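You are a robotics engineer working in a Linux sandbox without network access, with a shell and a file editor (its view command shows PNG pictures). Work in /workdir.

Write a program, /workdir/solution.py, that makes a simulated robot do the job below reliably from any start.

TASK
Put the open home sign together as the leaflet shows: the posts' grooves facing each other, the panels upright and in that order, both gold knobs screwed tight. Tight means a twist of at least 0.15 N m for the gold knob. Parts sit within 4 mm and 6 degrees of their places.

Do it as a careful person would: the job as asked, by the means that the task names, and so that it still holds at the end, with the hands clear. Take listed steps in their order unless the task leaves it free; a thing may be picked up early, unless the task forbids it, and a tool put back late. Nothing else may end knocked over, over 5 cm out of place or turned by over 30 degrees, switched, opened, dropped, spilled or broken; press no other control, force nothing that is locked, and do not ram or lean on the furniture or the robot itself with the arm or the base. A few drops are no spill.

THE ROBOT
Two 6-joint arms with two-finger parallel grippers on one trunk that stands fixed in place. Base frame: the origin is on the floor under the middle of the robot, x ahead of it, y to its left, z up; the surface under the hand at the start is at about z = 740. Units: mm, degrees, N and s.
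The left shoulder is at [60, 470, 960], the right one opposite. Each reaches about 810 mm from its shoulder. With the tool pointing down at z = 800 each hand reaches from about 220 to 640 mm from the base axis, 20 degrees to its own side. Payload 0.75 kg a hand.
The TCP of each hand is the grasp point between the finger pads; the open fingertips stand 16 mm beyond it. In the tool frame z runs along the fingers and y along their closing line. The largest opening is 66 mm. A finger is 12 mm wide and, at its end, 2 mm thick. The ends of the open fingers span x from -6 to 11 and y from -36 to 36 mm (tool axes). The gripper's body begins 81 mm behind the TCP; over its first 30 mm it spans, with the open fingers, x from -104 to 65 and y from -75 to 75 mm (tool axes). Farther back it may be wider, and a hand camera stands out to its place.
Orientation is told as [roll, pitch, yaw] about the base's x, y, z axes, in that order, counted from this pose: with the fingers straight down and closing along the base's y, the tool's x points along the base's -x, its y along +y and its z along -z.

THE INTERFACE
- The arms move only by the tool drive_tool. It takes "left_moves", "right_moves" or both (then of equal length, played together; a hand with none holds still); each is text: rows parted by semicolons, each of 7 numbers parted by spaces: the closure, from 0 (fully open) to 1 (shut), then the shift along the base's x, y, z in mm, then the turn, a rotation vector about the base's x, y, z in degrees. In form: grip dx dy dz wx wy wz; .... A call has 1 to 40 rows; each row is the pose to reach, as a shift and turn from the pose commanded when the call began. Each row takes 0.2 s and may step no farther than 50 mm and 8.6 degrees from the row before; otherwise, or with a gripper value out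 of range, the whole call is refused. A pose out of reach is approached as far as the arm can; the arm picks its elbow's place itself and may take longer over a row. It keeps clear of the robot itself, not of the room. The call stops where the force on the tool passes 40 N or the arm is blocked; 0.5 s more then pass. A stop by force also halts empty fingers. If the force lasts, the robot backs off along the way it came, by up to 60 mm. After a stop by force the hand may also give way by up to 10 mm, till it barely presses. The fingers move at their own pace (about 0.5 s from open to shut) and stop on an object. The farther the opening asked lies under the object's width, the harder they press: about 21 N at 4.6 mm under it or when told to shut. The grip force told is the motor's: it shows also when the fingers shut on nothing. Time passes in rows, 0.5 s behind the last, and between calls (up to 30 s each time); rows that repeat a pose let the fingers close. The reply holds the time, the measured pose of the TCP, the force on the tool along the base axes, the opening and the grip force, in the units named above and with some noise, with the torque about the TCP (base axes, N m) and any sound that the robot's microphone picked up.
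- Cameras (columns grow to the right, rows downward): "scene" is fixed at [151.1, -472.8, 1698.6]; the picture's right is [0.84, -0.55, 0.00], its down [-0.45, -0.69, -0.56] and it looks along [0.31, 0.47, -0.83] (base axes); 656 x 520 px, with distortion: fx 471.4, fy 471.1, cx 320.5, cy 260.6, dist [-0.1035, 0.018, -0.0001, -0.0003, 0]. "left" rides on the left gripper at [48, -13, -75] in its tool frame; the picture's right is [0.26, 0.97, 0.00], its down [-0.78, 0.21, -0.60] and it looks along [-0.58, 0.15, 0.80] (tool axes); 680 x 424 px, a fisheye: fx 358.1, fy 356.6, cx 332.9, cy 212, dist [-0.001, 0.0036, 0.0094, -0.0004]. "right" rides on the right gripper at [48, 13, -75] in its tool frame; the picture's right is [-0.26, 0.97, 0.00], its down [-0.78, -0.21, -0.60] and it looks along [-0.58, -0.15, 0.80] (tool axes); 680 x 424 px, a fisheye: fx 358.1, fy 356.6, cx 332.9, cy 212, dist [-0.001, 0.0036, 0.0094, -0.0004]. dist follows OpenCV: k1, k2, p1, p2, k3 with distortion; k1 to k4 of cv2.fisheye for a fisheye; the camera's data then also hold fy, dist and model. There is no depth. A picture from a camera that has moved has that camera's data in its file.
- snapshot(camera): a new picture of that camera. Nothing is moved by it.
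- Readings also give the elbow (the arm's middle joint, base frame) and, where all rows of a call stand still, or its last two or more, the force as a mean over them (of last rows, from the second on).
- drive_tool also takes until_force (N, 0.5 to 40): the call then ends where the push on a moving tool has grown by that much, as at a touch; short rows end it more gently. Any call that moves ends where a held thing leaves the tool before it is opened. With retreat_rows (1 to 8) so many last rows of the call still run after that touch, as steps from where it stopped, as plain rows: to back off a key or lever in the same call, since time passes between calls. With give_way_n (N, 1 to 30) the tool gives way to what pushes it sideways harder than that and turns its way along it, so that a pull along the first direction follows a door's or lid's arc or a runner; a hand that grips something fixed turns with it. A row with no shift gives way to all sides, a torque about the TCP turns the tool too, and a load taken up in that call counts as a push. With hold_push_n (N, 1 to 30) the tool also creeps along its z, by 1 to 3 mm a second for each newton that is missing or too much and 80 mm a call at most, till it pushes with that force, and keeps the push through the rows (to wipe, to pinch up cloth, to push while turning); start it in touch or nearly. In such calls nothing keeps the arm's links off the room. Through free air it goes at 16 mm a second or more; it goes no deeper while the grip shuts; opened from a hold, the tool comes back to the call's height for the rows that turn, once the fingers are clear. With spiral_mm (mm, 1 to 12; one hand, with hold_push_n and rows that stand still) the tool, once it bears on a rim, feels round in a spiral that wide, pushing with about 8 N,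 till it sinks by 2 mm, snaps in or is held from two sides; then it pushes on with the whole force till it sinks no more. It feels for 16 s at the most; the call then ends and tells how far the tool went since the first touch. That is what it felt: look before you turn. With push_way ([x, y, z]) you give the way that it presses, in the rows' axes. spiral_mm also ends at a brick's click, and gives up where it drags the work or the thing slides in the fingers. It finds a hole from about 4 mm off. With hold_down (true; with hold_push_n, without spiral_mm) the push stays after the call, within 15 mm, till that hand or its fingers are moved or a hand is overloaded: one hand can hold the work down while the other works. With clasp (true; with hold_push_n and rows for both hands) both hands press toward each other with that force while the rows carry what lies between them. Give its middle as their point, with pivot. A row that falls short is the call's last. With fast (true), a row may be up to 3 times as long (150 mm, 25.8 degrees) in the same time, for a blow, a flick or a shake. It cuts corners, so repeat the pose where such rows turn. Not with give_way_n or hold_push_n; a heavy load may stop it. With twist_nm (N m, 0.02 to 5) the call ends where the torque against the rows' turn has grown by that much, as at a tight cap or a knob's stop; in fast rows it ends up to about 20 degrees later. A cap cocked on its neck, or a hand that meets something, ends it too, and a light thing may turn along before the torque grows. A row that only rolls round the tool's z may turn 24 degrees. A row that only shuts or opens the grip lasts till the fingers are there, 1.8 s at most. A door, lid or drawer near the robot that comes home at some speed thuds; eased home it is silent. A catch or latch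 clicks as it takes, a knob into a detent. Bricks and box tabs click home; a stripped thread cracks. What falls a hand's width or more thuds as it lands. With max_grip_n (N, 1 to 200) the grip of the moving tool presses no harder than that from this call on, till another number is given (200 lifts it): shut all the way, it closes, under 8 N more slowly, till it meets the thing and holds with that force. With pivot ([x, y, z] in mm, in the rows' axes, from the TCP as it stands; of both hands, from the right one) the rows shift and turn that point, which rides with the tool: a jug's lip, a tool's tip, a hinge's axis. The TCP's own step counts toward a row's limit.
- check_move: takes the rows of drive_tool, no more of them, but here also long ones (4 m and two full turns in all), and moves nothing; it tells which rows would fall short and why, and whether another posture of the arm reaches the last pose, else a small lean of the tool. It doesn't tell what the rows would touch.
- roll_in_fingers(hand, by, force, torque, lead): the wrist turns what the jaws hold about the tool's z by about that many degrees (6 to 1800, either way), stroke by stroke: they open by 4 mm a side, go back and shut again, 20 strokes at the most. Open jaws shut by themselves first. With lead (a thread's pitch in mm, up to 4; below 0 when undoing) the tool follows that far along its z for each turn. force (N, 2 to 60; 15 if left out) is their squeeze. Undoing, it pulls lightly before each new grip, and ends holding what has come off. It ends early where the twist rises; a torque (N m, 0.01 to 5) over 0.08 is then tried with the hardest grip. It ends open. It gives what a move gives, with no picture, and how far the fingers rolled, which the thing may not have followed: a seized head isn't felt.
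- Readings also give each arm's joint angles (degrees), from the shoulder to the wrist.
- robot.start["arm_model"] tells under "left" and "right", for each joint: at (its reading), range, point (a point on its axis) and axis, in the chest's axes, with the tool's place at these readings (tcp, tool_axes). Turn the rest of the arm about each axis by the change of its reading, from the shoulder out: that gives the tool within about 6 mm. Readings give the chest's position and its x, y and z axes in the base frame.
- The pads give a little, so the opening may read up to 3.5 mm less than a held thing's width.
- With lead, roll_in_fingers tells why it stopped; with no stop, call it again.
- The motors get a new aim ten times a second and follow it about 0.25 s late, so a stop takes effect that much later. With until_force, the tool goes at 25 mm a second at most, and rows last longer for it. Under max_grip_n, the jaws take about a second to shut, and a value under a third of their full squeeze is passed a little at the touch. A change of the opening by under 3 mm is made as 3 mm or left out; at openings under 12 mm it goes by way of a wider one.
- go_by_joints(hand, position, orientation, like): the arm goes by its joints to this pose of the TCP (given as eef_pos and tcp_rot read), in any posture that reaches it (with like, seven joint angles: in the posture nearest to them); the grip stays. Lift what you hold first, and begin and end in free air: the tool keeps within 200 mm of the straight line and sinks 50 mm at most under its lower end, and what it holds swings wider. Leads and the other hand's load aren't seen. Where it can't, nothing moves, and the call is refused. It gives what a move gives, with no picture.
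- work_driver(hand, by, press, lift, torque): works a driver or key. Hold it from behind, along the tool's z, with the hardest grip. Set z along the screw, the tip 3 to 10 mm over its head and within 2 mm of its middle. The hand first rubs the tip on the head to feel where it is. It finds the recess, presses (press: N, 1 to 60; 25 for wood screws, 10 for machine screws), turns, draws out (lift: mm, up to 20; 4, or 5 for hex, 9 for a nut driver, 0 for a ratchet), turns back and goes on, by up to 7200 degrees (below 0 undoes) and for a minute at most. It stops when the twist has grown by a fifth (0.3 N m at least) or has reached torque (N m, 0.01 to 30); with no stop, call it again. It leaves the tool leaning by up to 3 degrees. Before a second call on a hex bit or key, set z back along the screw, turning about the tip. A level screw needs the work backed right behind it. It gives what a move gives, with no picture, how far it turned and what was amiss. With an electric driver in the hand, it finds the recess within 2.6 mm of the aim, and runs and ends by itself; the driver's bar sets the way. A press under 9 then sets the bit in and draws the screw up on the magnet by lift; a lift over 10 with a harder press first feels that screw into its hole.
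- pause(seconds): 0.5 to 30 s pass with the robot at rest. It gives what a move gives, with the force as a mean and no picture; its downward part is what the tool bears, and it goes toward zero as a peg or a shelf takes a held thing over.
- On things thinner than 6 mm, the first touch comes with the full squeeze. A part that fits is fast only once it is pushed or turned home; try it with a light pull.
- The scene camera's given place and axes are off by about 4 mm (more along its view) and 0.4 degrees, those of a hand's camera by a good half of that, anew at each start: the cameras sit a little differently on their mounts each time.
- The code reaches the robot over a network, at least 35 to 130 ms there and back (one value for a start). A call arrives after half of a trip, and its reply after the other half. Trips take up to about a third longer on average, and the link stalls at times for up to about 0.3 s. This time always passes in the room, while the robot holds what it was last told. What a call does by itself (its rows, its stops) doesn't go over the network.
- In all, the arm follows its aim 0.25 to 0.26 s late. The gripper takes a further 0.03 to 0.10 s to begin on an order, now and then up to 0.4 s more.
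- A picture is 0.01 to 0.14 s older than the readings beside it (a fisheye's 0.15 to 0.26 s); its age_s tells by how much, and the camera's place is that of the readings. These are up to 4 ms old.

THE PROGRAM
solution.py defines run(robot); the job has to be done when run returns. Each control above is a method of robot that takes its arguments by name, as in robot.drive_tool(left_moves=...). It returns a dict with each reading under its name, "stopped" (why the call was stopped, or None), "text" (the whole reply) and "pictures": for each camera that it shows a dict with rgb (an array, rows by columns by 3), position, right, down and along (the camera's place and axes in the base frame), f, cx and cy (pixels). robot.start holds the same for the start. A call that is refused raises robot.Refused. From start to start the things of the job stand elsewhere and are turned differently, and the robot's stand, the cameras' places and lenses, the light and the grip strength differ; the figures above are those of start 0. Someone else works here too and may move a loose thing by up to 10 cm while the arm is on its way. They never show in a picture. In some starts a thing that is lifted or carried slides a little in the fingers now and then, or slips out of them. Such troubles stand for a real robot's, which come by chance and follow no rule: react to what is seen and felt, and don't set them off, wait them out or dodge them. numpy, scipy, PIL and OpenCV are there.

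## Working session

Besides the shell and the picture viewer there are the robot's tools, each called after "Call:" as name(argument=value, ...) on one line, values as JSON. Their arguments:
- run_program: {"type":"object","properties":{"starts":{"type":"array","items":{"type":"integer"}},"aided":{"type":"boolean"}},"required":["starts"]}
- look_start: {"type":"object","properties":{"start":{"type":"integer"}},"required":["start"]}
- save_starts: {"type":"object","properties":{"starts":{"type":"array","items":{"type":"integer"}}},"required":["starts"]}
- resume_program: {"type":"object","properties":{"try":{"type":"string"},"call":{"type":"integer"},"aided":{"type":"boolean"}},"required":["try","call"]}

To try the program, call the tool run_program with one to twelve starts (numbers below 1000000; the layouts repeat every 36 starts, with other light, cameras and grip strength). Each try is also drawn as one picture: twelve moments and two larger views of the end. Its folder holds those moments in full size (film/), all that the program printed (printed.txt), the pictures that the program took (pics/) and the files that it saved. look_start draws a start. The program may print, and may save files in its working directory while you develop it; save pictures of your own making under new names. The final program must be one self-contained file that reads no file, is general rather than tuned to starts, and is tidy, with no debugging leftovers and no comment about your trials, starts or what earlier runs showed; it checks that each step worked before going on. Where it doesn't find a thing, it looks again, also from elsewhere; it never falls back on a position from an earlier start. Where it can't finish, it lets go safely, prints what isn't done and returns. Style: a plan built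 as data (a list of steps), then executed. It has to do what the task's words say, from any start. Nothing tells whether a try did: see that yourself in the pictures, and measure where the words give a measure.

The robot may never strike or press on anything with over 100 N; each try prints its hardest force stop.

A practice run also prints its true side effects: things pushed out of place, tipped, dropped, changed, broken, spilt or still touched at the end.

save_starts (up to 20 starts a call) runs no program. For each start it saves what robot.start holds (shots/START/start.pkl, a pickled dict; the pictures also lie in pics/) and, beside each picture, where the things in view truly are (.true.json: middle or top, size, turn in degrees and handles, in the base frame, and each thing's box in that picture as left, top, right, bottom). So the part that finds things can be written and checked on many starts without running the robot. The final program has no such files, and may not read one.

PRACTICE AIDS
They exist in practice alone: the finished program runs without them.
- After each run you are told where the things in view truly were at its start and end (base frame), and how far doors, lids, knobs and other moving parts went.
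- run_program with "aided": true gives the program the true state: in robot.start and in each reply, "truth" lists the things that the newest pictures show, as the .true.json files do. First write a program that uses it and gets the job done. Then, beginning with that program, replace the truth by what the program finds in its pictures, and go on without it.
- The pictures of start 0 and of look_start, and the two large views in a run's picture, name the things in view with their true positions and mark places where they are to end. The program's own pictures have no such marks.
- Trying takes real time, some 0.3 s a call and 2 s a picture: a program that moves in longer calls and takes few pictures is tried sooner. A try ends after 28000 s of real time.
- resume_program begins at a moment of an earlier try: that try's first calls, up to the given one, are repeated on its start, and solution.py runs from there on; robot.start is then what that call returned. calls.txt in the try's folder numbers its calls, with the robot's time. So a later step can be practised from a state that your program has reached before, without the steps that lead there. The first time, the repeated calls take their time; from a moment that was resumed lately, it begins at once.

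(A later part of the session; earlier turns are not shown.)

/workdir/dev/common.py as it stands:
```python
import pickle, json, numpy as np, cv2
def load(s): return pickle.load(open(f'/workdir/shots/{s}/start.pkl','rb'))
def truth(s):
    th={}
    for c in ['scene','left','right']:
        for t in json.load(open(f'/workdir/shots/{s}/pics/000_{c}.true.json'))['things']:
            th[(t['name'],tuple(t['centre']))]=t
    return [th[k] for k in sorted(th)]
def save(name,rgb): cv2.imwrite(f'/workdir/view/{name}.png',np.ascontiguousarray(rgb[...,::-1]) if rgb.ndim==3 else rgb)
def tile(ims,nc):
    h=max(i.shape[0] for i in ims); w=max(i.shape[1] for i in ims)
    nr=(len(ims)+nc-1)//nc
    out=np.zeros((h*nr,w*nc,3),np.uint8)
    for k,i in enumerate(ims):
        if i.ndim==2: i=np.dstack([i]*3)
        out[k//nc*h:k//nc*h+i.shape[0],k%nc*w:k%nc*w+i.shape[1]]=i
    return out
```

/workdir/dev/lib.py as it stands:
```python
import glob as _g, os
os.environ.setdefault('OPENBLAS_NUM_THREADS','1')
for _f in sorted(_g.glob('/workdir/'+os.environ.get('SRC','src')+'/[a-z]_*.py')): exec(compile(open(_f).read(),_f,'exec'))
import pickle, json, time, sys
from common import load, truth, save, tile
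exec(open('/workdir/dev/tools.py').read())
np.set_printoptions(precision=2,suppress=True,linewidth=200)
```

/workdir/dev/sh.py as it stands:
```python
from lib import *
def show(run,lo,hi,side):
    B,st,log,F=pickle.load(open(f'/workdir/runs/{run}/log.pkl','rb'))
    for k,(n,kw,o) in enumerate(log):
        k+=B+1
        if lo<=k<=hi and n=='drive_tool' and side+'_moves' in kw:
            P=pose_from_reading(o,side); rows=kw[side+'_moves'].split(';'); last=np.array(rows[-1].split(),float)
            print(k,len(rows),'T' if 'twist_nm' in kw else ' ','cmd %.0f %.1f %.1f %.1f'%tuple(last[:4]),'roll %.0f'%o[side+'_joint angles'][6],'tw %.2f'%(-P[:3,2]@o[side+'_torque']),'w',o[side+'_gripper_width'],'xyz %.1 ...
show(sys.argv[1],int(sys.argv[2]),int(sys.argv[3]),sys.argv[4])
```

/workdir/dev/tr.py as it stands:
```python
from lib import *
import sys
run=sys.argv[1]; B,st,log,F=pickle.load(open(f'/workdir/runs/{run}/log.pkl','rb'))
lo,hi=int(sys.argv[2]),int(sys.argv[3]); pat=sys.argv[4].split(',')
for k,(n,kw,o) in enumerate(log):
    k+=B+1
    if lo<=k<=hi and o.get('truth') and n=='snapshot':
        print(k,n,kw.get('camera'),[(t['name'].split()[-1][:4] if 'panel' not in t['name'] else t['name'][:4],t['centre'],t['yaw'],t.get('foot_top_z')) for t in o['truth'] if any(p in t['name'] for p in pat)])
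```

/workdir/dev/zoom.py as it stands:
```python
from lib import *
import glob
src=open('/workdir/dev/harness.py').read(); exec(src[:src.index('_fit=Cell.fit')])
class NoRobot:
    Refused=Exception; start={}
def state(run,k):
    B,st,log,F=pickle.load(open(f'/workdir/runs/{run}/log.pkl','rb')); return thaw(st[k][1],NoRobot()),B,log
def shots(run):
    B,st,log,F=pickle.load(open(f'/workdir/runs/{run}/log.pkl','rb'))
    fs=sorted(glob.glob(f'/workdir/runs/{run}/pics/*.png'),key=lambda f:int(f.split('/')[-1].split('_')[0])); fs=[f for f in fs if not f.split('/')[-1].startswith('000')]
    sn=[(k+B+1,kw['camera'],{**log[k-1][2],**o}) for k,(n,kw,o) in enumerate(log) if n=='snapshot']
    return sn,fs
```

```bash
cd /workdir; ls runs/030_start48/o1[7-9]* runs/030_start48/o2* ; ls runs/030_start49/o6*; ls runs/030_start50/o7* runs/030_start50/o8*; cat dev/crop.py; cat dev/lifts.py; cd dev; python tr.py 030_start48 160 230 post,block | cut -c1-260; python tr.py 030_start49 595 640 rail,knob | cut -c1-260
```

```text
runs/030_start48/o175_right.jpg
runs/030_start48/o180_left.jpg
runs/030_start48/o183_left.jpg
runs/030_start48/o186_left.jpg
runs/030_start48/o191_right.jpg
runs/030_start48/o196_right.jpg
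runs/030_start48/o201_right.jpg
runs/030_start48/o206_right.jpg
runs/030_start48/o210_right.jpg
runs/030_start48/o221_right.jpg
runs/030_start49/o601_left.jpg
runs/030_start49/o608_scene.jpg
runs/030_start49/o613_left.jpg
runs/030_start49/o619_scene.jpg
runs/030_start49/o623_scene.jpg
runs/030_start50/o703_right.jpg
runs/030_start50/o709_right.jpg
runs/030_start50/o716_scene.jpg
runs/030_start50/o721_right.jpg
runs/030_start50/o724_right.jpg
runs/030_start50/o727_right.jpg
runs/030_start50/o731_right.jpg
runs/030_start50/o735_right.jpg
runs/030_start50/o743_right.jpg
runs/030_start50/o748_right.jpg
runs/030_start50/o765_right.jpg
runs/030_start50/o770_right.jpg
runs/030_start50/o775_right.jpg
runs/030_start50/o778_right.jpg
runs/030_start50/o783_right.jpg
runs/030_start50/o786_right.jpg
runs/030_start50/o791_right.jpg
runs/030_start50/o794_right.jpg
runs/030_start50/o800_right.jpg
# crop.py RUN zoom half x,y,z calls...   raw picture | overlay, around a point
from zoom import *
run=sys.argv[1]; z=int(sys.argv[2]); h=int(sys.argv[3]); P=np.array(sys.argv[4].split(','),float)
sn,fs=shots(run); ims=[]
cell,B,log=state(run,'end')
for n in map(int,sys.argv[5:]):
    k=[s[0] for s in sn].index(n); cam=sn[k][1]; im=cv2.imread(fs[k])[...,::-1]
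    c=cell.scene if cam=='scene' else cell.arms[cam].camera
    if cam!='scene': cell.arms[cam].q=cell.arms[cam].link.joints(pose_from_reading(sn[k][2],cam))
    u,v=c.project(P).astype(int); u=np.clip(u,h,im.shape[1]-h); v=np.clip(v,h,im.shape[0]-h)
    raw=(255*(im[v-h:v+h,u-h:u+h]/255.)**.7).astype(np.uint8)
    ov=cv2.imread(glob.glob(f'/workdir/runs/{run}/o{n:03d}_*.jpg')[0])[...,::-1][2*(v-h):2*(v+h),2*(u-h):2*(u+h)]
    a=cv2.resize(raw,None,fx=z,fy=z,interpolation=cv2.INTER_CUBIC); cv2.putText(a,str(n),(3,16),0,.6,(255,255,0),2)
    ims.append(np.vstack([a,cv2.resize(ov,None,fx=z/2,fy=z/2,interpolation=cv2.INTER_CUBIC)]))
save('s',tile(ims,max(1,1500//(2*h*z))))
from lib import *
import glob
for d in sorted(glob.glob('/workdir/runs/%s_*'%sys.argv[1])):
    B,st,log,F=pickle.load(open(d+'/log.pkl','rb'))
    if 10 not in st: continue
    out=[]
    for side in SIDES:
        z0=None
        for k,(n,kw,o) in enumerate(log):
            k+=B+1
            if k<st[10][0] or n!='drive_tool' or side+'_moves' not in kw: continue
            z=o[side+'_eef_pos'][2]; g=o[side+'_gripper_width']<27
            if 'twist_nm' in kw: z0=z if z0 is None else min(z,z0); hi=z
            if z0 is not None:
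                if g: hi=max(hi,z)
                else: out.append('%d:%.1f'%(k,hi-z0) if hi-z0>1.5 else '.'); z0=None
    print(d[-7:],' '.join(out))
161 snapshot scene [('post', [335.0, 59.0, 833.0], -65.0, [746.0, 921.0]), ('post', [407.0, 94.0, 833.0], -65.0, [746.0, 921.0])]
165 snapshot right [('post', [335.0, 59.0, 833.0], -65.0, [746.0, 921.0]), ('post', [407.0, 94.0, 833.0], -65.0, [746.0, 921.0]), ('bloc', [370.0, 77.0, 754.0], -65.0, [740.0, 768.0])]
175 snapshot right [('post', [334.0, 57.0, 839.0], -64.0, [751.0, 926.0]), ('post', [406.0, 93.0, 833.0], -65.0, [746.0, 921.0]), ('bloc', [370.0, 76.0, 754.0], -65.0, [740.0, 768.0])]
180 snapshot left [('post', [503.0, -84.0, 845.0], 176.0, [765.0, 924.0]), ('post', [473.0, 71.0, 833.0], -56.0, [746.0, 921.0]), ('bloc', [440.0, 48.0, 754.0], -56.0, [740.0, 768.0])]
183 snapshot left [('post', [503.0, -84.0, 844.0], 176.0, [765.0, 924.0]), ('post', [473.0, 71.0, 833.0], -56.0, [746.0, 921.0]), ('bloc', [440.0, 48.0, 754.0], -56.0, [740.0, 768.0])]
186 snapshot left [('post', [503.0, -85.0, 844.0], 175.0, [764.0, 924.0]), ('post', [473.0, 71.0, 833.0], -56.0, [746.0, 921.0]), ('bloc', [440.0, 48.0, 754.0], -56.0, [740.0, 768.0])]
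191 snapshot right [('post', [503.0, -85.0, 851.0], 175.0, [771.0, 931.0]), ('post', [473.0, 71.0, 833.0], -56.0, [746.0, 921.0]), ('bloc', [440.0, 48.0, 754.0], -56.0, [740.0, 768.0])]
196 snapshot right [('post', [502.0, -86.0, 852.0], 175.0, [772.0, 932.0]), ('post', [473.0, 71.0, 833.0], -56.0, [746.0, 921.0]), ('bloc', [440.0, 48.0, 754.0], -56.0, [740.0, 768.0])]
201 snapshot right [('post', [502.0, -85.0, 852.0], 175.0, [772.0, 932.0]), ('post', [473.0, 71.0, 833.0], -56.0, [746.0, 921.0]), ('bloc', [440.0, 48.0, 754.0], -56.0, [740.0, 768.0])]
206 snapshot right [('post', [503.0, -85.0, 853.0], 175.0, [773.0, 933.0]), ('post', [473.0, 71.0, 833.0], -56.0, [746.0, 921.0]), ('bloc', [440.0, 48.0, 754.0], -56.0, [740.0, 768.0])]
210 snapshot right [('post', [431.0, -182.0, 855.0], 175.0, [767.0, 942.0]), ('post', [473.0, 71.0, 833.0], -56.0, [746.0, 921.0]), ('bloc', [440.0, 48.0, 754.0], -56.0, [740.0, 768.0])]
221 snapshot right [('post', [430.0, -183.0, 827.0], 174.0, [740.0, 915.0]), ('post', [473.0, 71.0, 833.0], -56.0, [746.0, 921.0]), ('bloc', [440.0, 48.0, 754.0], -56.0, [740.0, 768.0])]
595 snapshot left [('rail', [409.0, 338.0, 746.0], -30.0, [740.0, 752.0]), ('knob', [342.0, 165.0, 754.0], -180.0, [740.0, 769.0]), ('knob', [554.0, -243.0, 754.0], -31.0, [740.0, 769.0])]
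601 snapshot left [('rail', [409.0, 338.0, 771.0], -30.0, [765.0, 777.0]), ('knob', [342.0, 165.0, 754.0], -180.0, [740.0, 769.0]), ('knob', [554.0, -243.0, 754.0], -31.0, [740.0, 769.0])]
608 snapshot scene [('rail', [441.0, 263.0, 760.0], -19.0, [740.0, 781.0]), ('knob', [342.0, 165.0, 754.0], -180.0, [740.0, 769.0]), ('knob', [554.0, -243.0, 754.0], -31.0, [740.0, 769.0])]
613 snapshot left [('rail', [441.0, 263.0, 760.0], -19.0, [740.0, 781.0]), ('knob', [342.0, 165.0, 754.0], -180.0, [740.0, 769.0]), ('knob', [554.0, -243.0, 754.0], -31.0, [740.0, 769.0])]
619 snapshot scene [('rail', [441.0, 263.0, 760.0], -19.0, [740.0, 781.0]), ('knob', [342.0, 165.0, 754.0], -180.0, [740.0, 769.0]), ('knob', [554.0, -243.0, 754.0], -31.0, [740.0, 769.0])]
623 snapshot scene [('rail', [441.0, 263.0, 760.0], -19.0, [740.0, 781.0]), ('knob', [342.0, 165.0, 754.0], -180.0, [740.0, 769.0]), ('knob', [554.0, -243.0, 754.0], -31.0, [740.0, 769.0])]
```

```bash
cd /workdir; sed -n 1,330p src/i_plan.py
```

```text
# ---------------------------------------------------------------- choosing grasps

Move = namedtuple("Move", "cost arm grasp goal final")
Handling = namedtuple("Handling", "width opening")

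# Width between the fingers, and their opening on the way in and out.
HANDLING = {"post": Handling(POST_WIDTH, 46.0), "rail": Handling(RAIL_SIZE[1], 52.0),
            "knob": Handling(2 * KNOB_RADIUS, 50.0), **{name: Handling(PANEL_THICKNESS, 30.0) for name in PANELS}}
POST_TOP = SOCKET_FLOOR + POST_HEIGHT
SEAT_HEIGHTS = {"post": SOCKET_FLOOR, "white panel": 24.0, "blue panel": 56.0, "red panel": 124.0,
                "rail": POST_TOP, "knob": POST_TOP + RAIL_SIZE[2]}
SEATED = spread((0.4, 0.4, 0.2), (0.25, 0.25, 0.8))
RELAY_COST = {"post": 4.0, "knob": 2.0, "rail": 4.0}
KNOB_GRIP_HEIGHT = 10.5
# A panel in the stand, and a knob on its stud, bear being held at this slant.
LEAN = 5.5 * DEG
SIGN = slab(*RAIL_SIZE[:2], POST_TOP + RAIL_SIZE[2] + KNOB_HEIGHT, WHITE)


def mouth_height(kind, holder):
    """The z at which a part's underside meets what it goes into, or the table."""
    if holder and holder.kind == "foot" and kind != "post":
        return TABLE_Z + SOCKET_FLOOR + (POST_HEIGHT if kind in PANELS else STUD_TOP)
    return TABLE_Z + (holder.hull.points[:, 2].max() if holder else 0)


def clear_height(kind, holder):
    """The z at which a part's underside is safely over its holder."""
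    among_studs = holder and holder.kind == "foot" and kind in PANELS
    return mouth_height(kind, holder) + (28 if among_studs else 14 if holder else 25)


def seat(kind, end=0, quarters=0):
    """A part's pose in the foot's frame; end is -1 or 1 for the posts and knobs, whose x then points inward."""
    return flat(end * SOCKET_X, 0, SEAT_HEIGHTS[kind], (quarters + 2 * (end > 0)) * np.pi / 2)


def hand_skin(opening):
    return np.vstack([ARM_SKINS[2]] + [FINGER_SKINS[sign] + (0, sign * opening / 2, 0) for sign in (1, -1)])


def shortfall(kind, grasp):
    """How far above its seat a panel has to be let go so that the hand stays off the posts."""
    points = carry(seat(kind) @ grasp, hand_skin(HANDLING[kind].opening))
    near = points[(np.abs(np.abs(points[:, 0]) - SOCKET_X) < POST_WIDTH / 2 + 9) & (np.abs(points[:, 1]) < 19)]
    return max(0.0, SOCKET_FLOOR + STUD_TOP + 7 - near[:, 2].min()) if len(near) else 0.0


def grasp_choices(kind):
    """Tool poses in a part's frame, and what each costs."""
    tilts, offsets, yaws, pad = (-30, -20, -10, 0, 10, 20, 30, 40), (0,), (0, 180), PAD
    if kind == "post":
        height, yaws = 122.0, (0, 90, 180, 270)
    elif kind == "knob":
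        height, yaws, tilts, pad = KNOB_GRIP_HEIGHT, range(0, 360, 20), (0, 15, 30, 40, 46, 52), PAD * UP
    elif kind == "rail":
        height, offsets = 10.0, (-50, -30, -15, 0, 15, 30, 50)
    else:
        height, offsets = PANELS[kind][1] - 9.0, (-40, -25, -12, 0, 12, 25, 40)
    poses, costs = [], []
    for tilt, offset, yaw in itertools.product(tilts, offsets, yaws):
        pose = frame((offset, 0, height), about_z(yaw * DEG) @ about_y(-tilt * DEG) @ TOOL_DOWN) @ frame(-(PAD if tilt else pad))
        poses.append(raised(pose, max(0, 1.5 - carry(pose, FINGER_ENDS)[:, 2].min())))
        cost = 0.4 * (tilt / 20) ** 2 + (offset / (20 if kind == "rail" else 45)) ** 2 + 0.4 * (kind == "post" and yaw % 180 != 0)
        costs.append(cost + (0.04 * shortfall(kind, poses[-1]) if kind in PANELS else 0))
    return np.array(poses), np.array(costs)


GRASPS = {kind: grasp_choices(kind) for kind in HANDLING}


def strain(arm, tools, rise, spare):
    """Cost of working at these tool poses and at rise mm above them; infinite out of reach."""
    cost = 0
    for poses in (tools, raised(tools, rise)):
        span = arm.link.span(arm.unbent(poses))
        left = arm.STRETCH - span
        left[left > spare] = arm.spare(poses[left > spare])
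        effort = np.square(np.maximum(span - 555, 0) / 40) + np.square(np.maximum(14 - left, 0) / 9)
        cost = np.maximum(cost, np.where(left > spare, effort, np.inf))
    return cost


def leaning(arm, poses, angle):
    """The poses, leant towards the arm's shoulder."""
    inward = unit((arm.link.shoulder - poses[..., :3, 3]) * (1, 1, 0))
    leant = np.array(poses)
    axes = leant[..., :3, :3]
    axes[:] = turn(np.cross(UP, inward).reshape(-1, 3) * angle).reshape(axes.shape) @ axes
    return leant


def eased(arm, pose, grasp):
    """The pose, leant just so far that the grasp comes within the arm's reach, and by LEAN at most."""
    beyond = arm.link.span(arm.unbent(pose @ grasp)) - arm.STRETCH + 6
    return leaning(arm, pose, np.clip(beyond / arm.link.hand, 0, LEAN))


def holds(cell, kind, poses, rise, spare=0.0, may_lean=False):
    """Cost of holding a part at these poses: the two last axes are for the arm and the grasp."""
    grasps, own_cost = GRASPS[kind]
    costs = [strain(arm, poses[..., None, :, :] @ grasps, rise, spare) for arm in cell.arms.values()]
    if may_lean:
        costs = [np.minimum(cost, strain(arm, leaning(arm, poses, LEAN)[..., None, :, :] @ grasps, rise, spare) + 3)
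                 for cost, arm in zip(costs, cell.arms.values())]
    return np.stack(costs, -2) + own_cost / 2


def room_at(cell, arm, thing, holder, gone=()):
    """The room for a hand that takes the thing from this holder, or puts it there."""
    near = cell.family(holder) if holder is cell["foot"] and thing.kind != "post" else [holder]
    return Room(arm, (thing, *near, *gone, arm.other, "table"), HANDLING[thing.kind].opening, loaded=False)


def crowding(room, tool):
    clearance = room.clearance(room.arm.joints(tool), 20)
    low = carry(tool, ARM_SKINS[2])[:, 2].min() - TABLE_Z
    return np.inf if min(clearance, low) < 4 else (20 - clearance) / 10


def takes(cell, thing, gone=()):
    """Cost of taking the thing from where it is, for each arm and grasp, once some others are gone."""
    pose = thing.pose
    cost = holds(cell, thing.kind, pose, clear_height(thing.kind, thing.parent) - pose[2, 3], -3.0, thing.parent is cell["stand"])
    if thing.kind in PANELS and thing.parent is cell["foot"]:
        cost[:, [shortfall(thing.kind, grasp) > 0 for grasp in GRASPS[thing.kind][0]]] = np.inf
    for arm, costs in zip(cell.arms.values(), cost):
        room = room_at(cell, arm, thing, thing.parent, gone)
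        for k in np.flatnonzero(np.isfinite(costs)):
            costs[k] += crowding(room, pose @ GRASPS[thing.kind][0][k])
    return cost


def puts(cell, kind, poses, spare=0.0):
    """Cost of fitting a part at these seats; a knob needs the tool upright."""
    cost = holds(cell, kind, poses, clear_height(kind, cell["foot"]) - TABLE_Z - SEAT_HEIGHTS[kind], spare, kind == "knob")
    return np.where(GRASPS[kind][0][:, 2, 2] < -0.999, cost, np.inf) if kind == "knob" else cost


def least(cost):
    return cost.min((-2, -1))


class Errand:
    """The ways of bringing a part to one of its seats: at once, or by way of stops where it is taken anew."""

    def __init__(self, cell, thing, seats, course=()):
        self.cell, self.thing = cell, thing
        station = poses_of(course[-1]) if len(course) else cell["foot"].pose
        self.goals = station @ np.array(seats)
        self.take, self.put = takes(cell, thing), puts(cell, thing.kind, self.goals)
        self.direct = least(self.take + self.put.min(0) + cramped(cell, thing, thing.pose[None], station)[0])
        for tight in (False, True):
            self.stops = rests(cell, thing, course, tight)
            stop = holds(cell, thing.kind, self.stops, 32.0, 9.0) + cramped(cell, thing, self.stops, station)
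            onward = self.put.min(0)
            for _ in range(3):
                self.via = stop + least(stop + onward)[:, None, None] + RELAY_COST.get(thing.kind, 0)
                onward = np.minimum(onward, self.via.min(0, initial=np.inf))
            self.relayed = least(self.take + self.via.min(0, initial=np.inf))
            self.cost = min(self.direct, self.relayed)
            if np.isfinite(self.cost):
                break

    def first_move(self, direct=True):
        cell, thing, poses = self.cell, self.thing, np.vstack([self.goals, self.stops])
        cost = self.take + np.vstack([self.put + (0 if direct else np.inf), self.via])
        arms, best = list(cell.arms.values()), None
        rooms = {(arm, final): room_at(cell, arm, thing, cell["foot"] if final or thing.kind == "post" else None)
                 for arm in arms for final in (False, True)}
        for g, a, k in zip(*np.unravel_index(np.argsort(cost, axis=None)[:400], cost.shape)):
            if cost[g, a, k] < (best.cost if best else np.inf):
                grasp, final = GRASPS[thing.kind][0][k], g < len(self.goals)
                total = cost[g, a, k] + crowding(rooms[arms[a], final], poses[g] @ grasp)
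                if total < (best.cost if best else np.inf):
                    best = Move(total, arms[a], grasp, poses[g], final)
        if best is None:
            raise Trouble(f"no grasp brings the {thing} to its place")
        return best


def righting_move(cell, knob):
    """Sets a lying knob upright with a slanted grasp. Where no hand gets at it so, it is laid down turned first."""
    def grasp(tilt):
        return frame(UP * 12, about_z(np.pi * (tilt < 0)) @ about_y(-tilt * DEG) @ TOOL_DOWN) @ frame(-PAD)

    def efforts(arm, tools, spare):
        costs = strain(arm, tools, 25.0, spare)
        for k in np.flatnonzero(np.isfinite(costs)):
            costs[k] += 3 * crowding(rooms[arm], tools[k])
        return costs

    rooms = {arm: room_at(cell, arm, knob, None) for arm in cell.arms.values()}
    places = free_places(cell, knob, np.arange(13) * 2 * np.pi / 13)
    places = places[np.argsort(np.linalg.norm(places[:, :3, 3] - knob.place, axis=1), kind="stable")[:900:3]]
    ways = np.linalg.norm(places[:, :3, 3] - knob.place, axis=1) / 100
    slants = (52, -42)
    for tilts, goals in (slants, places), ((70, -70, 90, -90, 110, -110, 130, -130), places @ ON_ITS_SIDE):
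        if tilts is not slants:
            ways += np.min([efforts(arm, goals @ grasp(tilt), 20.0) for arm in rooms for tilt in slants], 0)
        moves = []
        for arm, tilt in itertools.product(rooms, tilts):
            costs = efforts(arm, knob.pose[None] @ grasp(tilt), 0.0) + ways
            if np.isfinite(costs).any():
                costs += efforts(arm, goals @ grasp(tilt), 9.0)
                moves += [Move(cost, arm, grasp(tilt), goal, False) for cost, goal in zip(costs, goals) if np.isfinite(cost)]
        if moves:
            return min(moves, key=lambda move: move.cost)
    raise Trouble(f"no grasp gets at the fallen {knob}")


def loose(cell, kind):
    return [thing for thing in cell.things.values() if thing.kind == kind and not thing.seated]


def free_ends(cell, kind):
    taken = [np.sign(thing.value[0, 3]) for thing in cell.family(cell["foot"]) if thing.kind == kind and thing.seated]
    return [end for end in (-1, 1) if end not in taken]


def knob_errands(cell, course=()):
    """An errand for each loose knob, with the studs shared out so that it costs least."""
    knobs = loose(cell, "knob")
    choices = [[Errand(cell, knob, [seat("knob", end)], course) for knob, end in zip(knobs, ends)]
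               for ends in itertools.permutations(free_ends(cell, "knob"))]
    return min(choices, key=lambda errands: sum(min(errand.cost, 50) for errand in errands))


def rail_errand(cell):
    return Errand(cell, cell["rail"], [seat("rail", 0, quarters) for quarters in (0, 2)])


def post_orders(cell, take_costs, ends, feet, spare):
    """For each post and free socket to begin with: the cost of standing all the posts, that post and that end."""
    put = {end: [puts(cell, "post", feet @ seat("post", end, quarters), spare) for quarters in range(4)] for end in ends}

    def cost(post, end, free):
        take = take_costs[post]
        relays = [least(take + stop) + least(stop + put[end][0]) for other in free for stop in put[other]]
        return np.minimum(least(take + put[end][0]), np.min(relays, 0) + RELAY_COST["post"])

    return [(cost(post, end, ends) + sum(cost(other, -end, [-end]) for other in take_costs if other is not post), post, end)
            for post in take_costs for end in ends]


def panel_work(cell, take_costs, feet, spare):
    """The cost of sliding in all the panels, for either way that they may face."""
    return np.array([sum(least(take_costs[name] + puts(cell, name, feet @ seat(name, 0, quarters), spare)) for name in PANELS)
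                     for quarters in (0, 2)])


# ---------------------------------------------------------------- where to build, and how to get the foot there

def skyline(cell, ignore, more=()):
    """For each cell of the grid, the z of the top of what stands there; 0 for the bare table."""
    tops = np.zeros(GRID_POINTS.shape[:2], np.float32)
    shapes = [carry(thing.pose, thing.hull.points) for thing in cell.known()
              if thing not in ignore and not isinstance(thing.parent, Arm)]
    for points in sorted([*shapes, *more], key=lambda points: points[:, 2].max()):
        corners = np.round((points[:, 1::-1] - GRID_ORIGIN[::-1]) / GRID).astype(np.int32)
        cv2.fillConvexPoly(tops, cv2.convexHull(corners), points[:, 2].max())
    return tops


def floor_space(cell, ignore):
    """For each cell of the grid, the distance to the nearest thing on the table."""
    return (ndimage.distance_transform_edt(skyline(cell, ignore) == 0) * GRID).astype(np.float32)


def cramped(cell, thing, poses, station):
    """For a knob or the rail at these poses, by grasp: infinite where a sign at the station leaves the hand no room."""
    if thing.kind not in ("knob", "rail"):
        return np.zeros((len(poses), 1, 1))
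    sign = [carry(station, solid.points) for solid in (SIGN, HULLS["foot"])]
    tops = ndimage.grey_dilation(skyline(cell, [thing], sign), 5)
    hand = hand_skin(HANDLING[thing.kind].opening)
    hand = np.vstack([hand, hand - 45 * UP])
    hand = hand[np.unique(np.round(hand / 16), axis=0, return_index=True)[1]]
    hands = np.array([carry(grasp, hand) for grasp in GRASPS[thing.kind][0]])
    blocked = [(at_places(tops, points[..., :2]) > points[..., 2] - 6).any(1) for points in (carry(pose, hands) for pose in poses)]
    return np.where(np.reshape(blocked, (len(poses), 1, len(hands))), np.inf, 0.0)


def at_places(field, places):
    return sample(field, (places[..., ::-1] - GRID_ORIGIN[::-1]) / GRID)


def poses_of(states):
    """Poses on the table from rows of x, y and yaw."""
    poses = np.tile(np.eye(4), states.shape[:-1] + (1, 1))
    poses[..., :2, 3], poses[..., 2, 3] = states[..., :2], TABLE_Z
    poses[..., 0, 0] = poses[..., 1, 1] = np.cos(states[..., 2])
    poses[..., 1, 0], poses[..., 0, 1] = np.sin(states[..., 2]), -np.sin(states[..., 2])
    return poses


def spread_out(states, points):
    """Where the points of a flat shape lie for each state."""
    places = states[..., None, 0] + 1j * states[..., None, 1] + np.exp(1j * states[..., None, 2]) * (points @ (1, 1j))
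    return np.stack([places.real, places.imag], -1)


def free_places(cell, thing, turns, tight=False):
    """Poses on the table where the thing has room; with tight, also those between the arms where it has little."""
    ys = [*range(-420, -200, 30), *range(-180, 181, 15 if tight else 30), *range(210, 421, 30)]
    states = np.array(list(itertools.product(range(250, 620, 15 if tight else 30), ys, turns)))
    rim = spread_out(states, border(*np.maximum(np.ptp(thing.hull.points, axis=0)[:2], 13), 12.0))
    room = np.where(tight & (np.abs(states[:, 1]) < 200), 14, 32)
    free = (at_places(floor_space(cell, [thing]), rim).min(1) > room) & (on_table(cell, rim).min(1) > room - 7)
    return poses_of(states[free])


def rests(cell, thing, course, tight):
    """Where the thing may wait for a new grasp: a post in a socket, others on the table, off the foot's course."""
    foot = cell["foot"]
    if thing.kind in ("post", *PANELS):
        taken = [np.sign(other.value[0, 3]) for other in cell.family(foot)[1:] if other is not thing]
        return np.reshape([foot.pose @ seat("post", end, quarters) for end in (-1, 1) for quarters in range(4)
                           if end not in taken and thing.kind == "post"], (-1, 4, 4))
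    poses = free_places(cell, thing, np.arange(8) * np.pi / 8 if thing.kind == "rail" else [0.0], tight)
    for state in course:
        poses = poses[foot.hull.distance(carry(inverse(poses_of(state)), poses[:, :3, 3] + 5 * UP)) > 60]
    return poses


Tow = namedtuple("Tow", "arm end states")


class Siting:
    """Finds a place for the foot from which the arms can do everything, and the tows that lead there.
```

```bash
cd /workdir/dev; python sh.py 030_start48 166 180 right; python sh.py 030_start48 96 104 right;  python - <<'E'
from lib import *
ims=[cv2.imread(f'/workdir/runs/030_start48/{n}.jpg')[...,::-1] for n in ('o175_right','o180_left')]
ims+=[cv2.imread(f'/workdir/runs/030_start49/{n}.jpg')[...,::-1] for n in ('o613_left',)]
ims+=[cv2.imread(f'/workdir/runs/030_start50/{n}.jpg')[...,::-1] for n in ('o748_right',)]
save('s',tile([cv2.resize(i,None,fx=.6,fy=.6,interpolation=cv2.INTER_AREA) for i in ims],2))
E
grep -n "def save" -A3 lib.py tools.py
```

```text
166 3   cmd 0 0.0 0.0 0.0 roll 116 tw 0.03 w 46.0 xyz 346.7 35.6 945.1 F -8 -8 -2 j 41.0 52.0 76.0  
167 9   cmd 0 -6.7 14.9 -42.1 roll 115 tw -0.00 w 46.0 xyz 341.3 47.7 900.9 F -3 -6 -4 j 44.0 55.0 71.0  
168 8   cmd 0 -3.6 7.8 -20.6 roll 116 tw -0.03 w 46.0 xyz 336.9 57.3 880.0 F 10 13 1 j 47.0 54.0 68.0  
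169 6   cmd 0 -0.1 -0.3 -0.2 roll 115 tw -0.03 w 46.0 xyz 336.4 56.0 875.7 F 11 17 -0 j 47.0 55.0 68.0  
170 6   cmd 0 -0.0 0.0 1.0 roll 115 tw 0.05 w 46.0 xyz 336.1 56.5 878.0 F 6 9 -1 j 46.0 55.0 68.0  
171 6   cmd 0 -0.4 0.9 -2.4 roll 116 tw 0.03 w 46.0 xyz 335.3 57.0 877.6 F -7 -8 -3 j 46.0 55.0 68.0  
172 3   cmd 1 0.0 0.0 0.0 roll 116 tw 0.01 w 19.2 xyz 335.3 57.7 878.0 F 4 5 0 j 46.0 55.0 68.0  
173 11   cmd 1 -1.1 -0.6 36.8 roll 118 tw 0.03 w 19.0 xyz 335.7 56.0 911.3 F -5 -7 -5 j 45.0 51.0 73.0  
176 39   cmd 1 118.1 -139.4 48.4 roll -25 tw 0.01 w 19.4 xyz 453.7 -80.8 957.5 F 4 4 -5 j 33.0 64.0 72.0  
177 26   cmd 1 -0.1 3.1 -56.1 roll -116 tw -0.02 w 19.4 xyz 452.5 -78.2 908.6 F -0 -0 -1 j 35.0 70.0 64.0  
96 9   cmd 0 -6.0 15.6 -41.8 roll 117 tw -0.01 w 46.0 xyz 341.3 50.4 899.8 F -3 -5 -3 j 44.0 54.0 70.0  
97 8   cmd 0 -3.1 7.6 -20.4 roll 117 tw -0.04 w 46.0 xyz 338.8 57.9 878.6 F 8 13 1 j 47.0 55.0 68.0  
98 6   cmd 0 -0.4 0.0 0.1 roll 117 tw 0.02 w 46.0 xyz 336.8 57.8 880.0 F -4 -6 -2 j 46.0 54.0 68.0  
99 6   cmd 0 -0.3 1.1 -3.3 roll 117 tw -0.08 w 46.0 xyz 336.7 59.2 876.6 F 2 2 -1 j 47.0 55.0 68.0  
100 3   cmd 1 0.0 0.0 0.0 roll 117 tw 0.02 w 19.2 xyz 336.7 59.6 876.8 F 3 6 0 j 47.0 55.0 67.0  
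101 11   cmd 1 -0.7 -0.6 36.3 roll 119 tw -0.03 w 19.2 xyz 336.6 58.1 907.2 F -0 -0 -2 j 46.0 51.0 73.0  
104 39   cmd 1 116.8 -141.0 49.3 roll -25 tw -0.04 w 19.2 xyz 452.6 -80.1 959.8 F -4 -5 -6 j 32.0 64.0 72.0  
```

View /workdir/view/s.png

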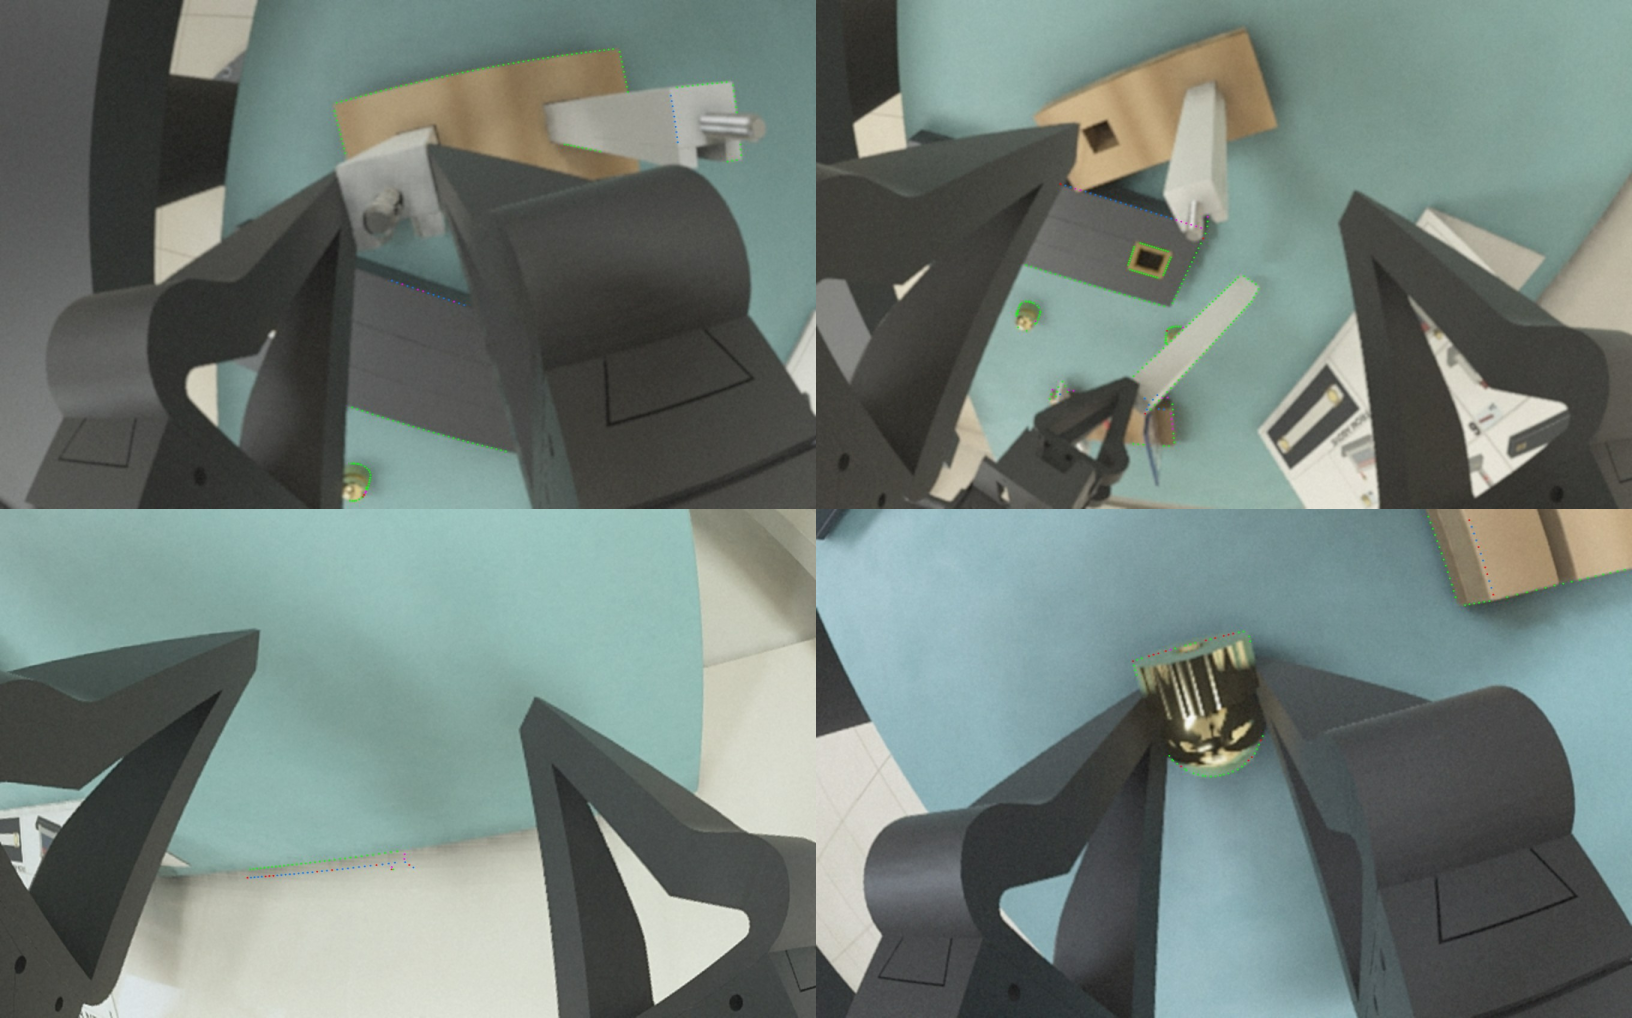

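```bash
cd /workdir/dev; python sh.py 030_start50 736 772 right; python tr.py 030_start49 600 610 block,stand,foot | cut -c1-260; python sh.py 030_start49 598 603 left; cd ..; for d in runs/028_* runs/030_*; do grep -A2 "gripped" $d/notes.txt | grep -E "gripped|err" | sed 's/  */ /g' | awk -v d=$d '/gripped/{g=$0} /err/{if($NF=="False" && g!="")print d, g, "|", $0; g=""}'; done | cut -c1-170; for d in runs/028_* runs/030_*; do grep -c gripped $d/notes.txt; done | paste -sd+ | bc
```

```text
736 8   cmd 0 8.6 0.6 -20.4 roll -98 tw 0.07 w 49.9 xyz 361.3 -274.5 758.4 F -4 -2 -1 j 22.0 131.0 15.0  
737 6   cmd 0 0.6 -0.1 0.2 roll -96 tw -0.08 w 49.9 xyz 364.7 -274.2 760.0 F 5 4 -3 j 22.0 131.0 15.0  
738 6   cmd 0 -0.3 -0.5 -0.2 roll -98 tw 0.07 w 49.9 xyz 363.4 -274.6 759.4 F -2 -3 -3 j 22.0 131.0 15.0  
739 6   cmd 0 1.1 0.1 -2.8 roll -98 tw 0.07 w 49.9 xyz 364.3 -276.0 756.2 F -3 -2 -1 j 23.0 131.0 15.0  
740 3   cmd 1 0.0 0.0 0.0 roll -97 tw -0.08 w 23.4 xyz 365.1 -276.3 756.5 F -0 -1 0 j 23.0 131.0 15.0  
741 8   cmd 1 0.4 -1.3 13.7 roll -102 tw -0.10 w 23.4 xyz 365.7 -277.2 769.3 F 3 2 -3 j 20.0 131.0 16.0  
744 32   cmd 1 -12.3 -34.0 9.0 roll -7 tw 0.12 w 23.4 xyz 352.5 -308.5 778.0 F 8 6 -7 j 16.0 132.0 21.0  
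745 31   cmd 1 8.9 6.2 27.1 roll 89 tw 0.13 w 22.1 xyz 363.2 -302.3 805.0 F 8 4 -7 j 13.0 133.0 25.0  
746 7   cmd 1 2.9 0.8 -50.9 roll 72 tw -0.10 w 22.1 xyz 363.6 -301.8 756.3 F -1 0 -2 j 22.0 133.0 19.0  
749 8   cmd 1 5.6 14.9 -3.4 roll 83 tw 0.01 w 22.1 xyz 371.9 -288.3 756.3 F -2 -4 10 j 23.0 130.0 18.0  
750 6   cmd 1 -0.8 0.2 -1.3 roll 82 tw 0.13 w 22.1 xyz 372.4 -286.0 756.1 F 1 -2 8 j 24.0 130.0 18.0  
751 6   cmd 1 -0.8 -0.4 -1.2 roll 83 tw 0.05 w 22.1 xyz 372.7 -285.8 756.0 F 0 -2 12 j 24.0 130.0 18.0  
752 6   cmd 1 -0.4 -0.2 -0.9 roll 85 tw 0.00 w 22.1 xyz 372.8 -285.8 755.9 F -7 -3 14 j 24.0 130.0 18.0  
753 6   cmd 1 -1.3 -0.5 -1.3 roll 84 tw 0.04 w 22.1 xyz 372.8 -285.7 755.9 F -1 -2 12 j 24.0 130.0 18.0  
754 6   cmd 1 -1.1 -0.5 -1.2 roll 84 tw -0.01 w 22.1 xyz 372.8 -285.7 755.9 F -1 -3 15 j 24.0 130.0 18.0  
755 6   cmd 1 -1.0 -0.4 -1.2 roll 84 tw -0.20 w 22.1 xyz 372.8 -285.9 755.8 F -1 -2 16 j 24.0 130.0 18.0  
756 7   cmd 1 -1.0 -0.4 -1.1 roll 84 tw -0.26 w 22.1 xyz 372.9 -285.9 755.8 F -3 -2 17 j 24.0 130.0 18.0  
757 6   cmd 1 -1.0 -0.4 -1.1 roll 84 tw -0.23 w 22.1 xyz 372.9 -285.7 755.9 F -6 -2 19 j 24.0 130.0 18.0  
758 6   cmd 1 -1.1 -0.3 -1.1 roll 83 tw -0.23 w 22.1 xyz 372.9 -285.9 755.7 F -4 -4 23 j 24.0 130.0 18.0  
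759 6   cmd 1 -0.9 -0.4 -1.1 roll 84 tw -0.22 w 22.1 xyz 372.9 -285.9 755.8 F -2 -2 22 j 24.0 130.0 18.0  
760 6   cmd 1 -1.0 -0.4 -1.1 roll 85 tw -0.16 w 22.1 xyz 372.9 -285.6 755.8 F -5 -2 22 j 24.0 130.0 18.0  
761 6   cmd 1 2.6 7.0 -2.2 roll 84 tw -0.13 w 22.1 xyz 372.9 -285.5 756.0 F -4 0 2 j 24.0 130.0 18.0 stopped in row 4 (right hand): the force on the tool passed  
763 2   cmd 1 0.1 0.2 0.4 roll 84 tw -0.10 w 22.1 xyz 373.0 -285.3 756.4 F -1 -0 -1 j 24.0 130.0 18.0  
766 37   cmd 1 -0.3 0.6 124.9 roll -30 tw 0.13 w 22.1 xyz 372.2 -284.6 876.7 F 5 4 -6 j 4.0 126.0 37.0  
767 32   cmd 1 -32.0 2.9 -130.1 roll -67 tw -0.09 w 22.1 xyz 345.7 -281.1 755.9 F 1 1 4 j 22.0 136.0 16.0  
768 5   cmd 1 -2.0 6.7 -1.0 roll -68 tw 0.06 w 22.1 xyz 345.2 -280.3 755.6 F -2 -5 11 j 22.0 136.0 15.0  
771 7   cmd 1 9.7 5.3 -4.5 roll -68 tw -0.08 w 22.1 xyz 347.7 -277.6 755.6 F 2 2 0 j 22.0 136.0 15.0 stopped in row 4 (right hand): the force on the tool passed  
601 snapshot left [('foot', [403.0, -69.0, 752.0], -74.0, [740.0, 764.0]), ('bloc', [527.0, 174.0, 754.0], -76.0, [740.0, 768.0])]
608 snapshot scene [('foot', [403.0, -69.0, 752.0], -74.0, [740.0, 764.0])]
598 3   cmd 1 0.0 0.0 0.0 roll -5 tw -0.02 w 24.8 xyz 414.3 331.8 752.2 F 7 -3 0 j 45.0 88.0 75.0  
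599 10   cmd 1 -0.6 0.0 24.5 roll -5 tw 0.01 w 24.8 xyz 414.3 331.5 777.4 F 5 -2 -2 j 42.0 88.0 78.0  
602 40   cmd 1 -63.1 -338.0 310.8 roll -5 tw 0.02 w 0.0 xyz 439.1 206.3 850.6 F -1 0 -1 j 34.0 80.0 74.0 stopped in row 8 (left hand): the held thing left the tool;  
603 2   cmd 1 0.0 0.0 0.0 roll -5 tw -0.01 w 0.0 xyz 439.1 206.3 850.7 F -2 1 -1 j 34.0 80.0 74.0  
runs/028_start0 [276] gripped blue panel 4.10 0.26 lean 0.00 | [279] right err 1.9,-1.0,0.2 zspan 68.8/69 False
runs/028_start0 [334] gripped red panel 4.10 1.31 lean 0.00 | [337] right err 1.3,-1.5,0.2 zspan 36.2/36 False
runs/028_start1 [257] gripped blue panel 3.80 0.76 lean 0.00 | [260] right err 1.7,-0.6,-0.9 zspan 69.8/69 False
runs/028_start1 [340] gripped red panel 3.80 0.48 lean 0.00 | [343] right err 1.4,-0.5,0.0 zspan 37.6/37 False
runs/028_start19 [71] gripped first knob 23.10 0.88 lean 0.00 | [74] right err -0.8,0.7,0.6 zspan 29.5/29 False
runs/028_start19 [267] gripped white panel 3.90 0.81 lean 0.00 | [270] right err -0.4,-0.8,-0.9 zspan 32.0/34 False
runs/028_start19 [322] gripped blue panel 3.90 1.16 lean 0.00 | [325] right err -0.1,-0.9,-0.1 zspan 69.8/69 False
runs/028_start19 [373] gripped red panel 3.90 0.90 lean 0.00 | [376] right err -0.4,-1.2,-0.0 zspan 36.4/36 False
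runs/028_start2 [212] gripped white panel 3.80 0.63 lean 0.00 | [215] right err 2.0,-0.2,-0.1 zspan 32.7/33 False
runs/028_start2 [279] gripped blue panel 3.80 0.57 lean 0.00 | [282] right err 2.4,0.3,-0.2 zspan 68.9/68 False
runs/028_start2 [344] gripped red panel 3.80 1.23 lean 0.00 | [347] right err 2.9,0.2,-0.3 zspan 37.6/37 False
runs/028_start21 [253] gripped white panel 4.00 0.37 lean 0.00 | [256] right err 0.3,-1.2,-0.3 zspan 33.2/33 False
runs/028_start21 [320] gripped blue panel 4.00 0.97 lean 0.00 | [323] right err 2.0,-1.6,0.3 zspan 68.0/68 False
runs/028_start24 [301] gripped blue panel 3.80 1.05 lean 0.00 | [304] right err 1.9,0.2,0.4 zspan 68.4/69 False
runs/028_start24 [367] gripped red panel 3.80 0.69 lean 0.00 | [370] right err 1.8,0.4,0.1 zspan 38.1/36 False
runs/028_start25 [446] gripped blue panel 3.80 2.38 lean 3.24 | [449] right err 1.9,0.7,-0.8 zspan 68.6/69 False
runs/028_start25 [507] gripped red panel 3.80 0.56 lean 0.00 | [510] right err 2.9,0.5,-0.5 zspan 36.8/36 False
runs/028_start26 [170] gripped white panel 4.00 0.48 lean 0.00 | [173] right err 0.1,-0.2,0.2 zspan 32.4/32 False
runs/028_start26 [233] gripped blue panel 4.20 1.10 lean 0.00 | [236] right err 0.5,-0.4,0.1 zspan 69.2/69 False
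runs/028_start26 [300] gripped red panel 4.00 0.46 lean 0.00 | [303] right err 0.0,-1.8,0.6 zspan 36.4/36 False
runs/028_start3 [376] gripped blue panel 3.90 0.48 lean 0.00 | [379] right err 0.8,-0.3,-0.9 zspan 68.3/68 False
runs/028_start3 [436] gripped red panel 3.90 0.90 lean 0.00 | [439] right err 1.6,-1.0,-1.2 zspan 36.8/36 False
runs/028_start4 [318] gripped blue panel 4.00 0.43 lean 0.00 | [321] right err 0.3,-0.3,0.6 zspan 68.7/68 False
runs/028_start4 [379] gripped red panel 4.00 0.84 lean 0.00 | [382] right err -0.3,-0.2,0.2 zspan 36.9/36 False
runs/028_start5 [241] gripped white panel 3.90 0.41 lean 0.00 | [244] right err 0.1,-1.3,-0.0 zspan 32.6/32 False
runs/028_start5 [315] gripped blue panel 3.90 0.14 lean 0.00 | [318] right err -0.8,-1.7,0.1 zspan 69.4/68 False
runs/028_start5 [378] gripped red panel 3.90 1.28 lean 0.00 | [381] right err -0.2,-1.6,0.2 zspan 36.2/37 False
runs/028_start6 [202] gripped white panel 4.10 1.67 lean 0.00 | [205] right err -0.7,0.6,-0.6 zspan 34.0/32 False
runs/028_start6 [264] gripped blue panel 4.10 0.40 lean 0.00 | [267] right err 0.2,0.2,-1.3 zspan 69.1/69 False
runs/028_start6 [316] gripped red panel 4.10 0.48 lean 0.00 | [319] right err -0.2,-0.3,-0.6 zspan 36.4/37 False
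runs/030_start43 [339] gripped blue panel 3.90 0.52 lean 0.00 | [342] right err 0.1,-0.0,0.3 zspan 68.1/68 False
runs/030_start43 [428] gripped blue panel 3.90 0.69 lean 0.00 | [431] right err 0.2,-0.7,0.5 zspan 68.5/68 False
runs/030_start43 [487] gripped red panel 3.90 1.19 lean 0.00 | [490] right err -0.4,-0.3,0.3 zspan 36.6/36 False
runs/030_start44 [464] gripped blue panel 3.80 0.46 lean 0.00 | [467] right err 3.7,0.6,-0.2 zspan 69.2/69 False
runs/030_start44 [526] gripped red panel 3.80 0.66 lean 0.00 | [529] right err 3.2,-0.0,0.3 zspan 36.4/36 False
runs/030_start45 [347] gripped blue panel 4.00 1.15 lean 0.00 | [350] right err 0.9,-0.5,-0.4 zspan 68.4/68 False
runs/030_start45 [417] gripped blue panel 4.00 1.25 lean 0.00 | [420] right err 1.1,-0.2,-0.5 zspan 68.1/68 False
runs/030_start45 [481] gripped red panel 4.00 1.23 lean 0.00 | [484] right err 0.8,-1.0,0.2 zspan 36.4/36 False
runs/030_start46 [371] gripped white panel 3.80 0.54 lean 0.00 | [374] right err 3.1,-0.2,-0.5 zspan 33.3/32 False
runs/030_start46 [443] gripped white panel 3.80 0.73 lean 0.00 | [446] right err 2.6,-0.2,-0.8 zspan 34.0/33 False
runs/030_start46 [504] gripped blue panel 3.80 0.90 lean 0.00 | [507] right err 3.3,-0.3,0.1 zspan 68.5/69 False
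runs/030_start47 [307] gripped white panel 4.00 1.21 lean 0.00 | [310] right err 0.1,-0.7,-0.1 zspan 34.2/33 False
runs/030_start47 [386] gripped white panel 4.00 1.59 lean 0.00 | [389] right err 1.0,-1.4,-0.9 zspan 34.5/33 False
runs/030_start47 [493] gripped blue panel 4.00 1.25 lean 0.00 | [496] right err 1.0,-1.1,0.2 zspan 69.1/69 False
runs/030_start47 [569] gripped red panel 4.00 0.64 lean 0.00 | [572] right err 0.2,-1.1,-1.0 zspan 37.5/37 False
runs/030_start48 [172] gripped first post 19.20 1.05 lean 0.00 | [175] right err 1.2,0.3,28.7 zspan 175.3/175 False
runs/030_start49 [292] gripped white panel 3.80 1.68 lean 0.00 | [295] right err -0.3,-0.4,-0.4 zspan 33.1/32 False
runs/030_start49 [428] gripped blue panel 3.80 0.26 lean 0.00 | [431] right err 0.2,-0.1,-0.3 zspan 69.2/69 False
runs/030_start49 [492] gripped red panel 3.80 0.50 lean 0.00 | [495] right err -0.5,-1.9,-0.3 zspan 37.4/37 False
runs/030_start50 [411] gripped blue panel 3.90 0.60 lean 0.00 | [414] right err 1.7,1.4,0.4 zspan 68.3/68 False
runs/030_start50 [484] gripped blue panel 3.90 0.33 lean 0.00 | [487] right err 1.9,1.6,-0.1 zspan 69.3/68 False
runs/030_start50 [550] gripped red panel 3.90 0.62 lean 0.00 | [553] right err 1.9,0.6,0.2 zspan 36.3/37 False
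runs/030_start51 [282] gripped blue panel 3.90 0.63 lean 0.00 | [285] right err -1.5,-1.1,0.5 zspan 69.2/68 False
runs/030_start68 [373] gripped blue panel 3.90 0.51 lean 0.00 | [376] right err 0.3,-0.3,0.5 zspan 68.8/68 False
runs/030_start68 [547] gripped blue panel 3.90 0.54 lean 0.00 | [550] right err 0.6,-0.8,-0.0 zspan 69.5/68 False
runs/030_start70 [373] gripped blue panel 3.90 0.51 lean 0.00 | [376] right err 1.0,-0.6,0.6 zspan 68.2/68 False
runs/030_start70 [440] gripped red panel 3.80 1.05 lean 0.00 | [443] right err 0.3,-0.9,0.1 zspan 36.5/36 False
runs/030_start70 [524] gripped red panel 3.80 0.53 lean 0.00 | [527] right err 0.5,-0.6,-0.1 zspan 36.8/37 False
runs/030_start71 [296] gripped white panel 4.10 0.79 lean 0.00 | [299] right err -0.8,-0.1,-0.1 zspan 33.8/32 False
runs/030_start71 [360] gripped blue panel 4.10 0.46 lean 0.00 | [363] right err -0.9,-0.9,-0.2 zspan 68.4/68 False
runs/030_start71 [423] gripped red panel 4.10 0.60 lean 0.00 | [426] right err -0.9,-0.9,0.4 zspan 36.9/37 False
runs/030_start71 [497] gripped red panel 4.10 0.86 lean 0.00 | [500] right err -0.8,-0.4,0.4 zspan 36.3/37 Falsebash: bc: command not found
```

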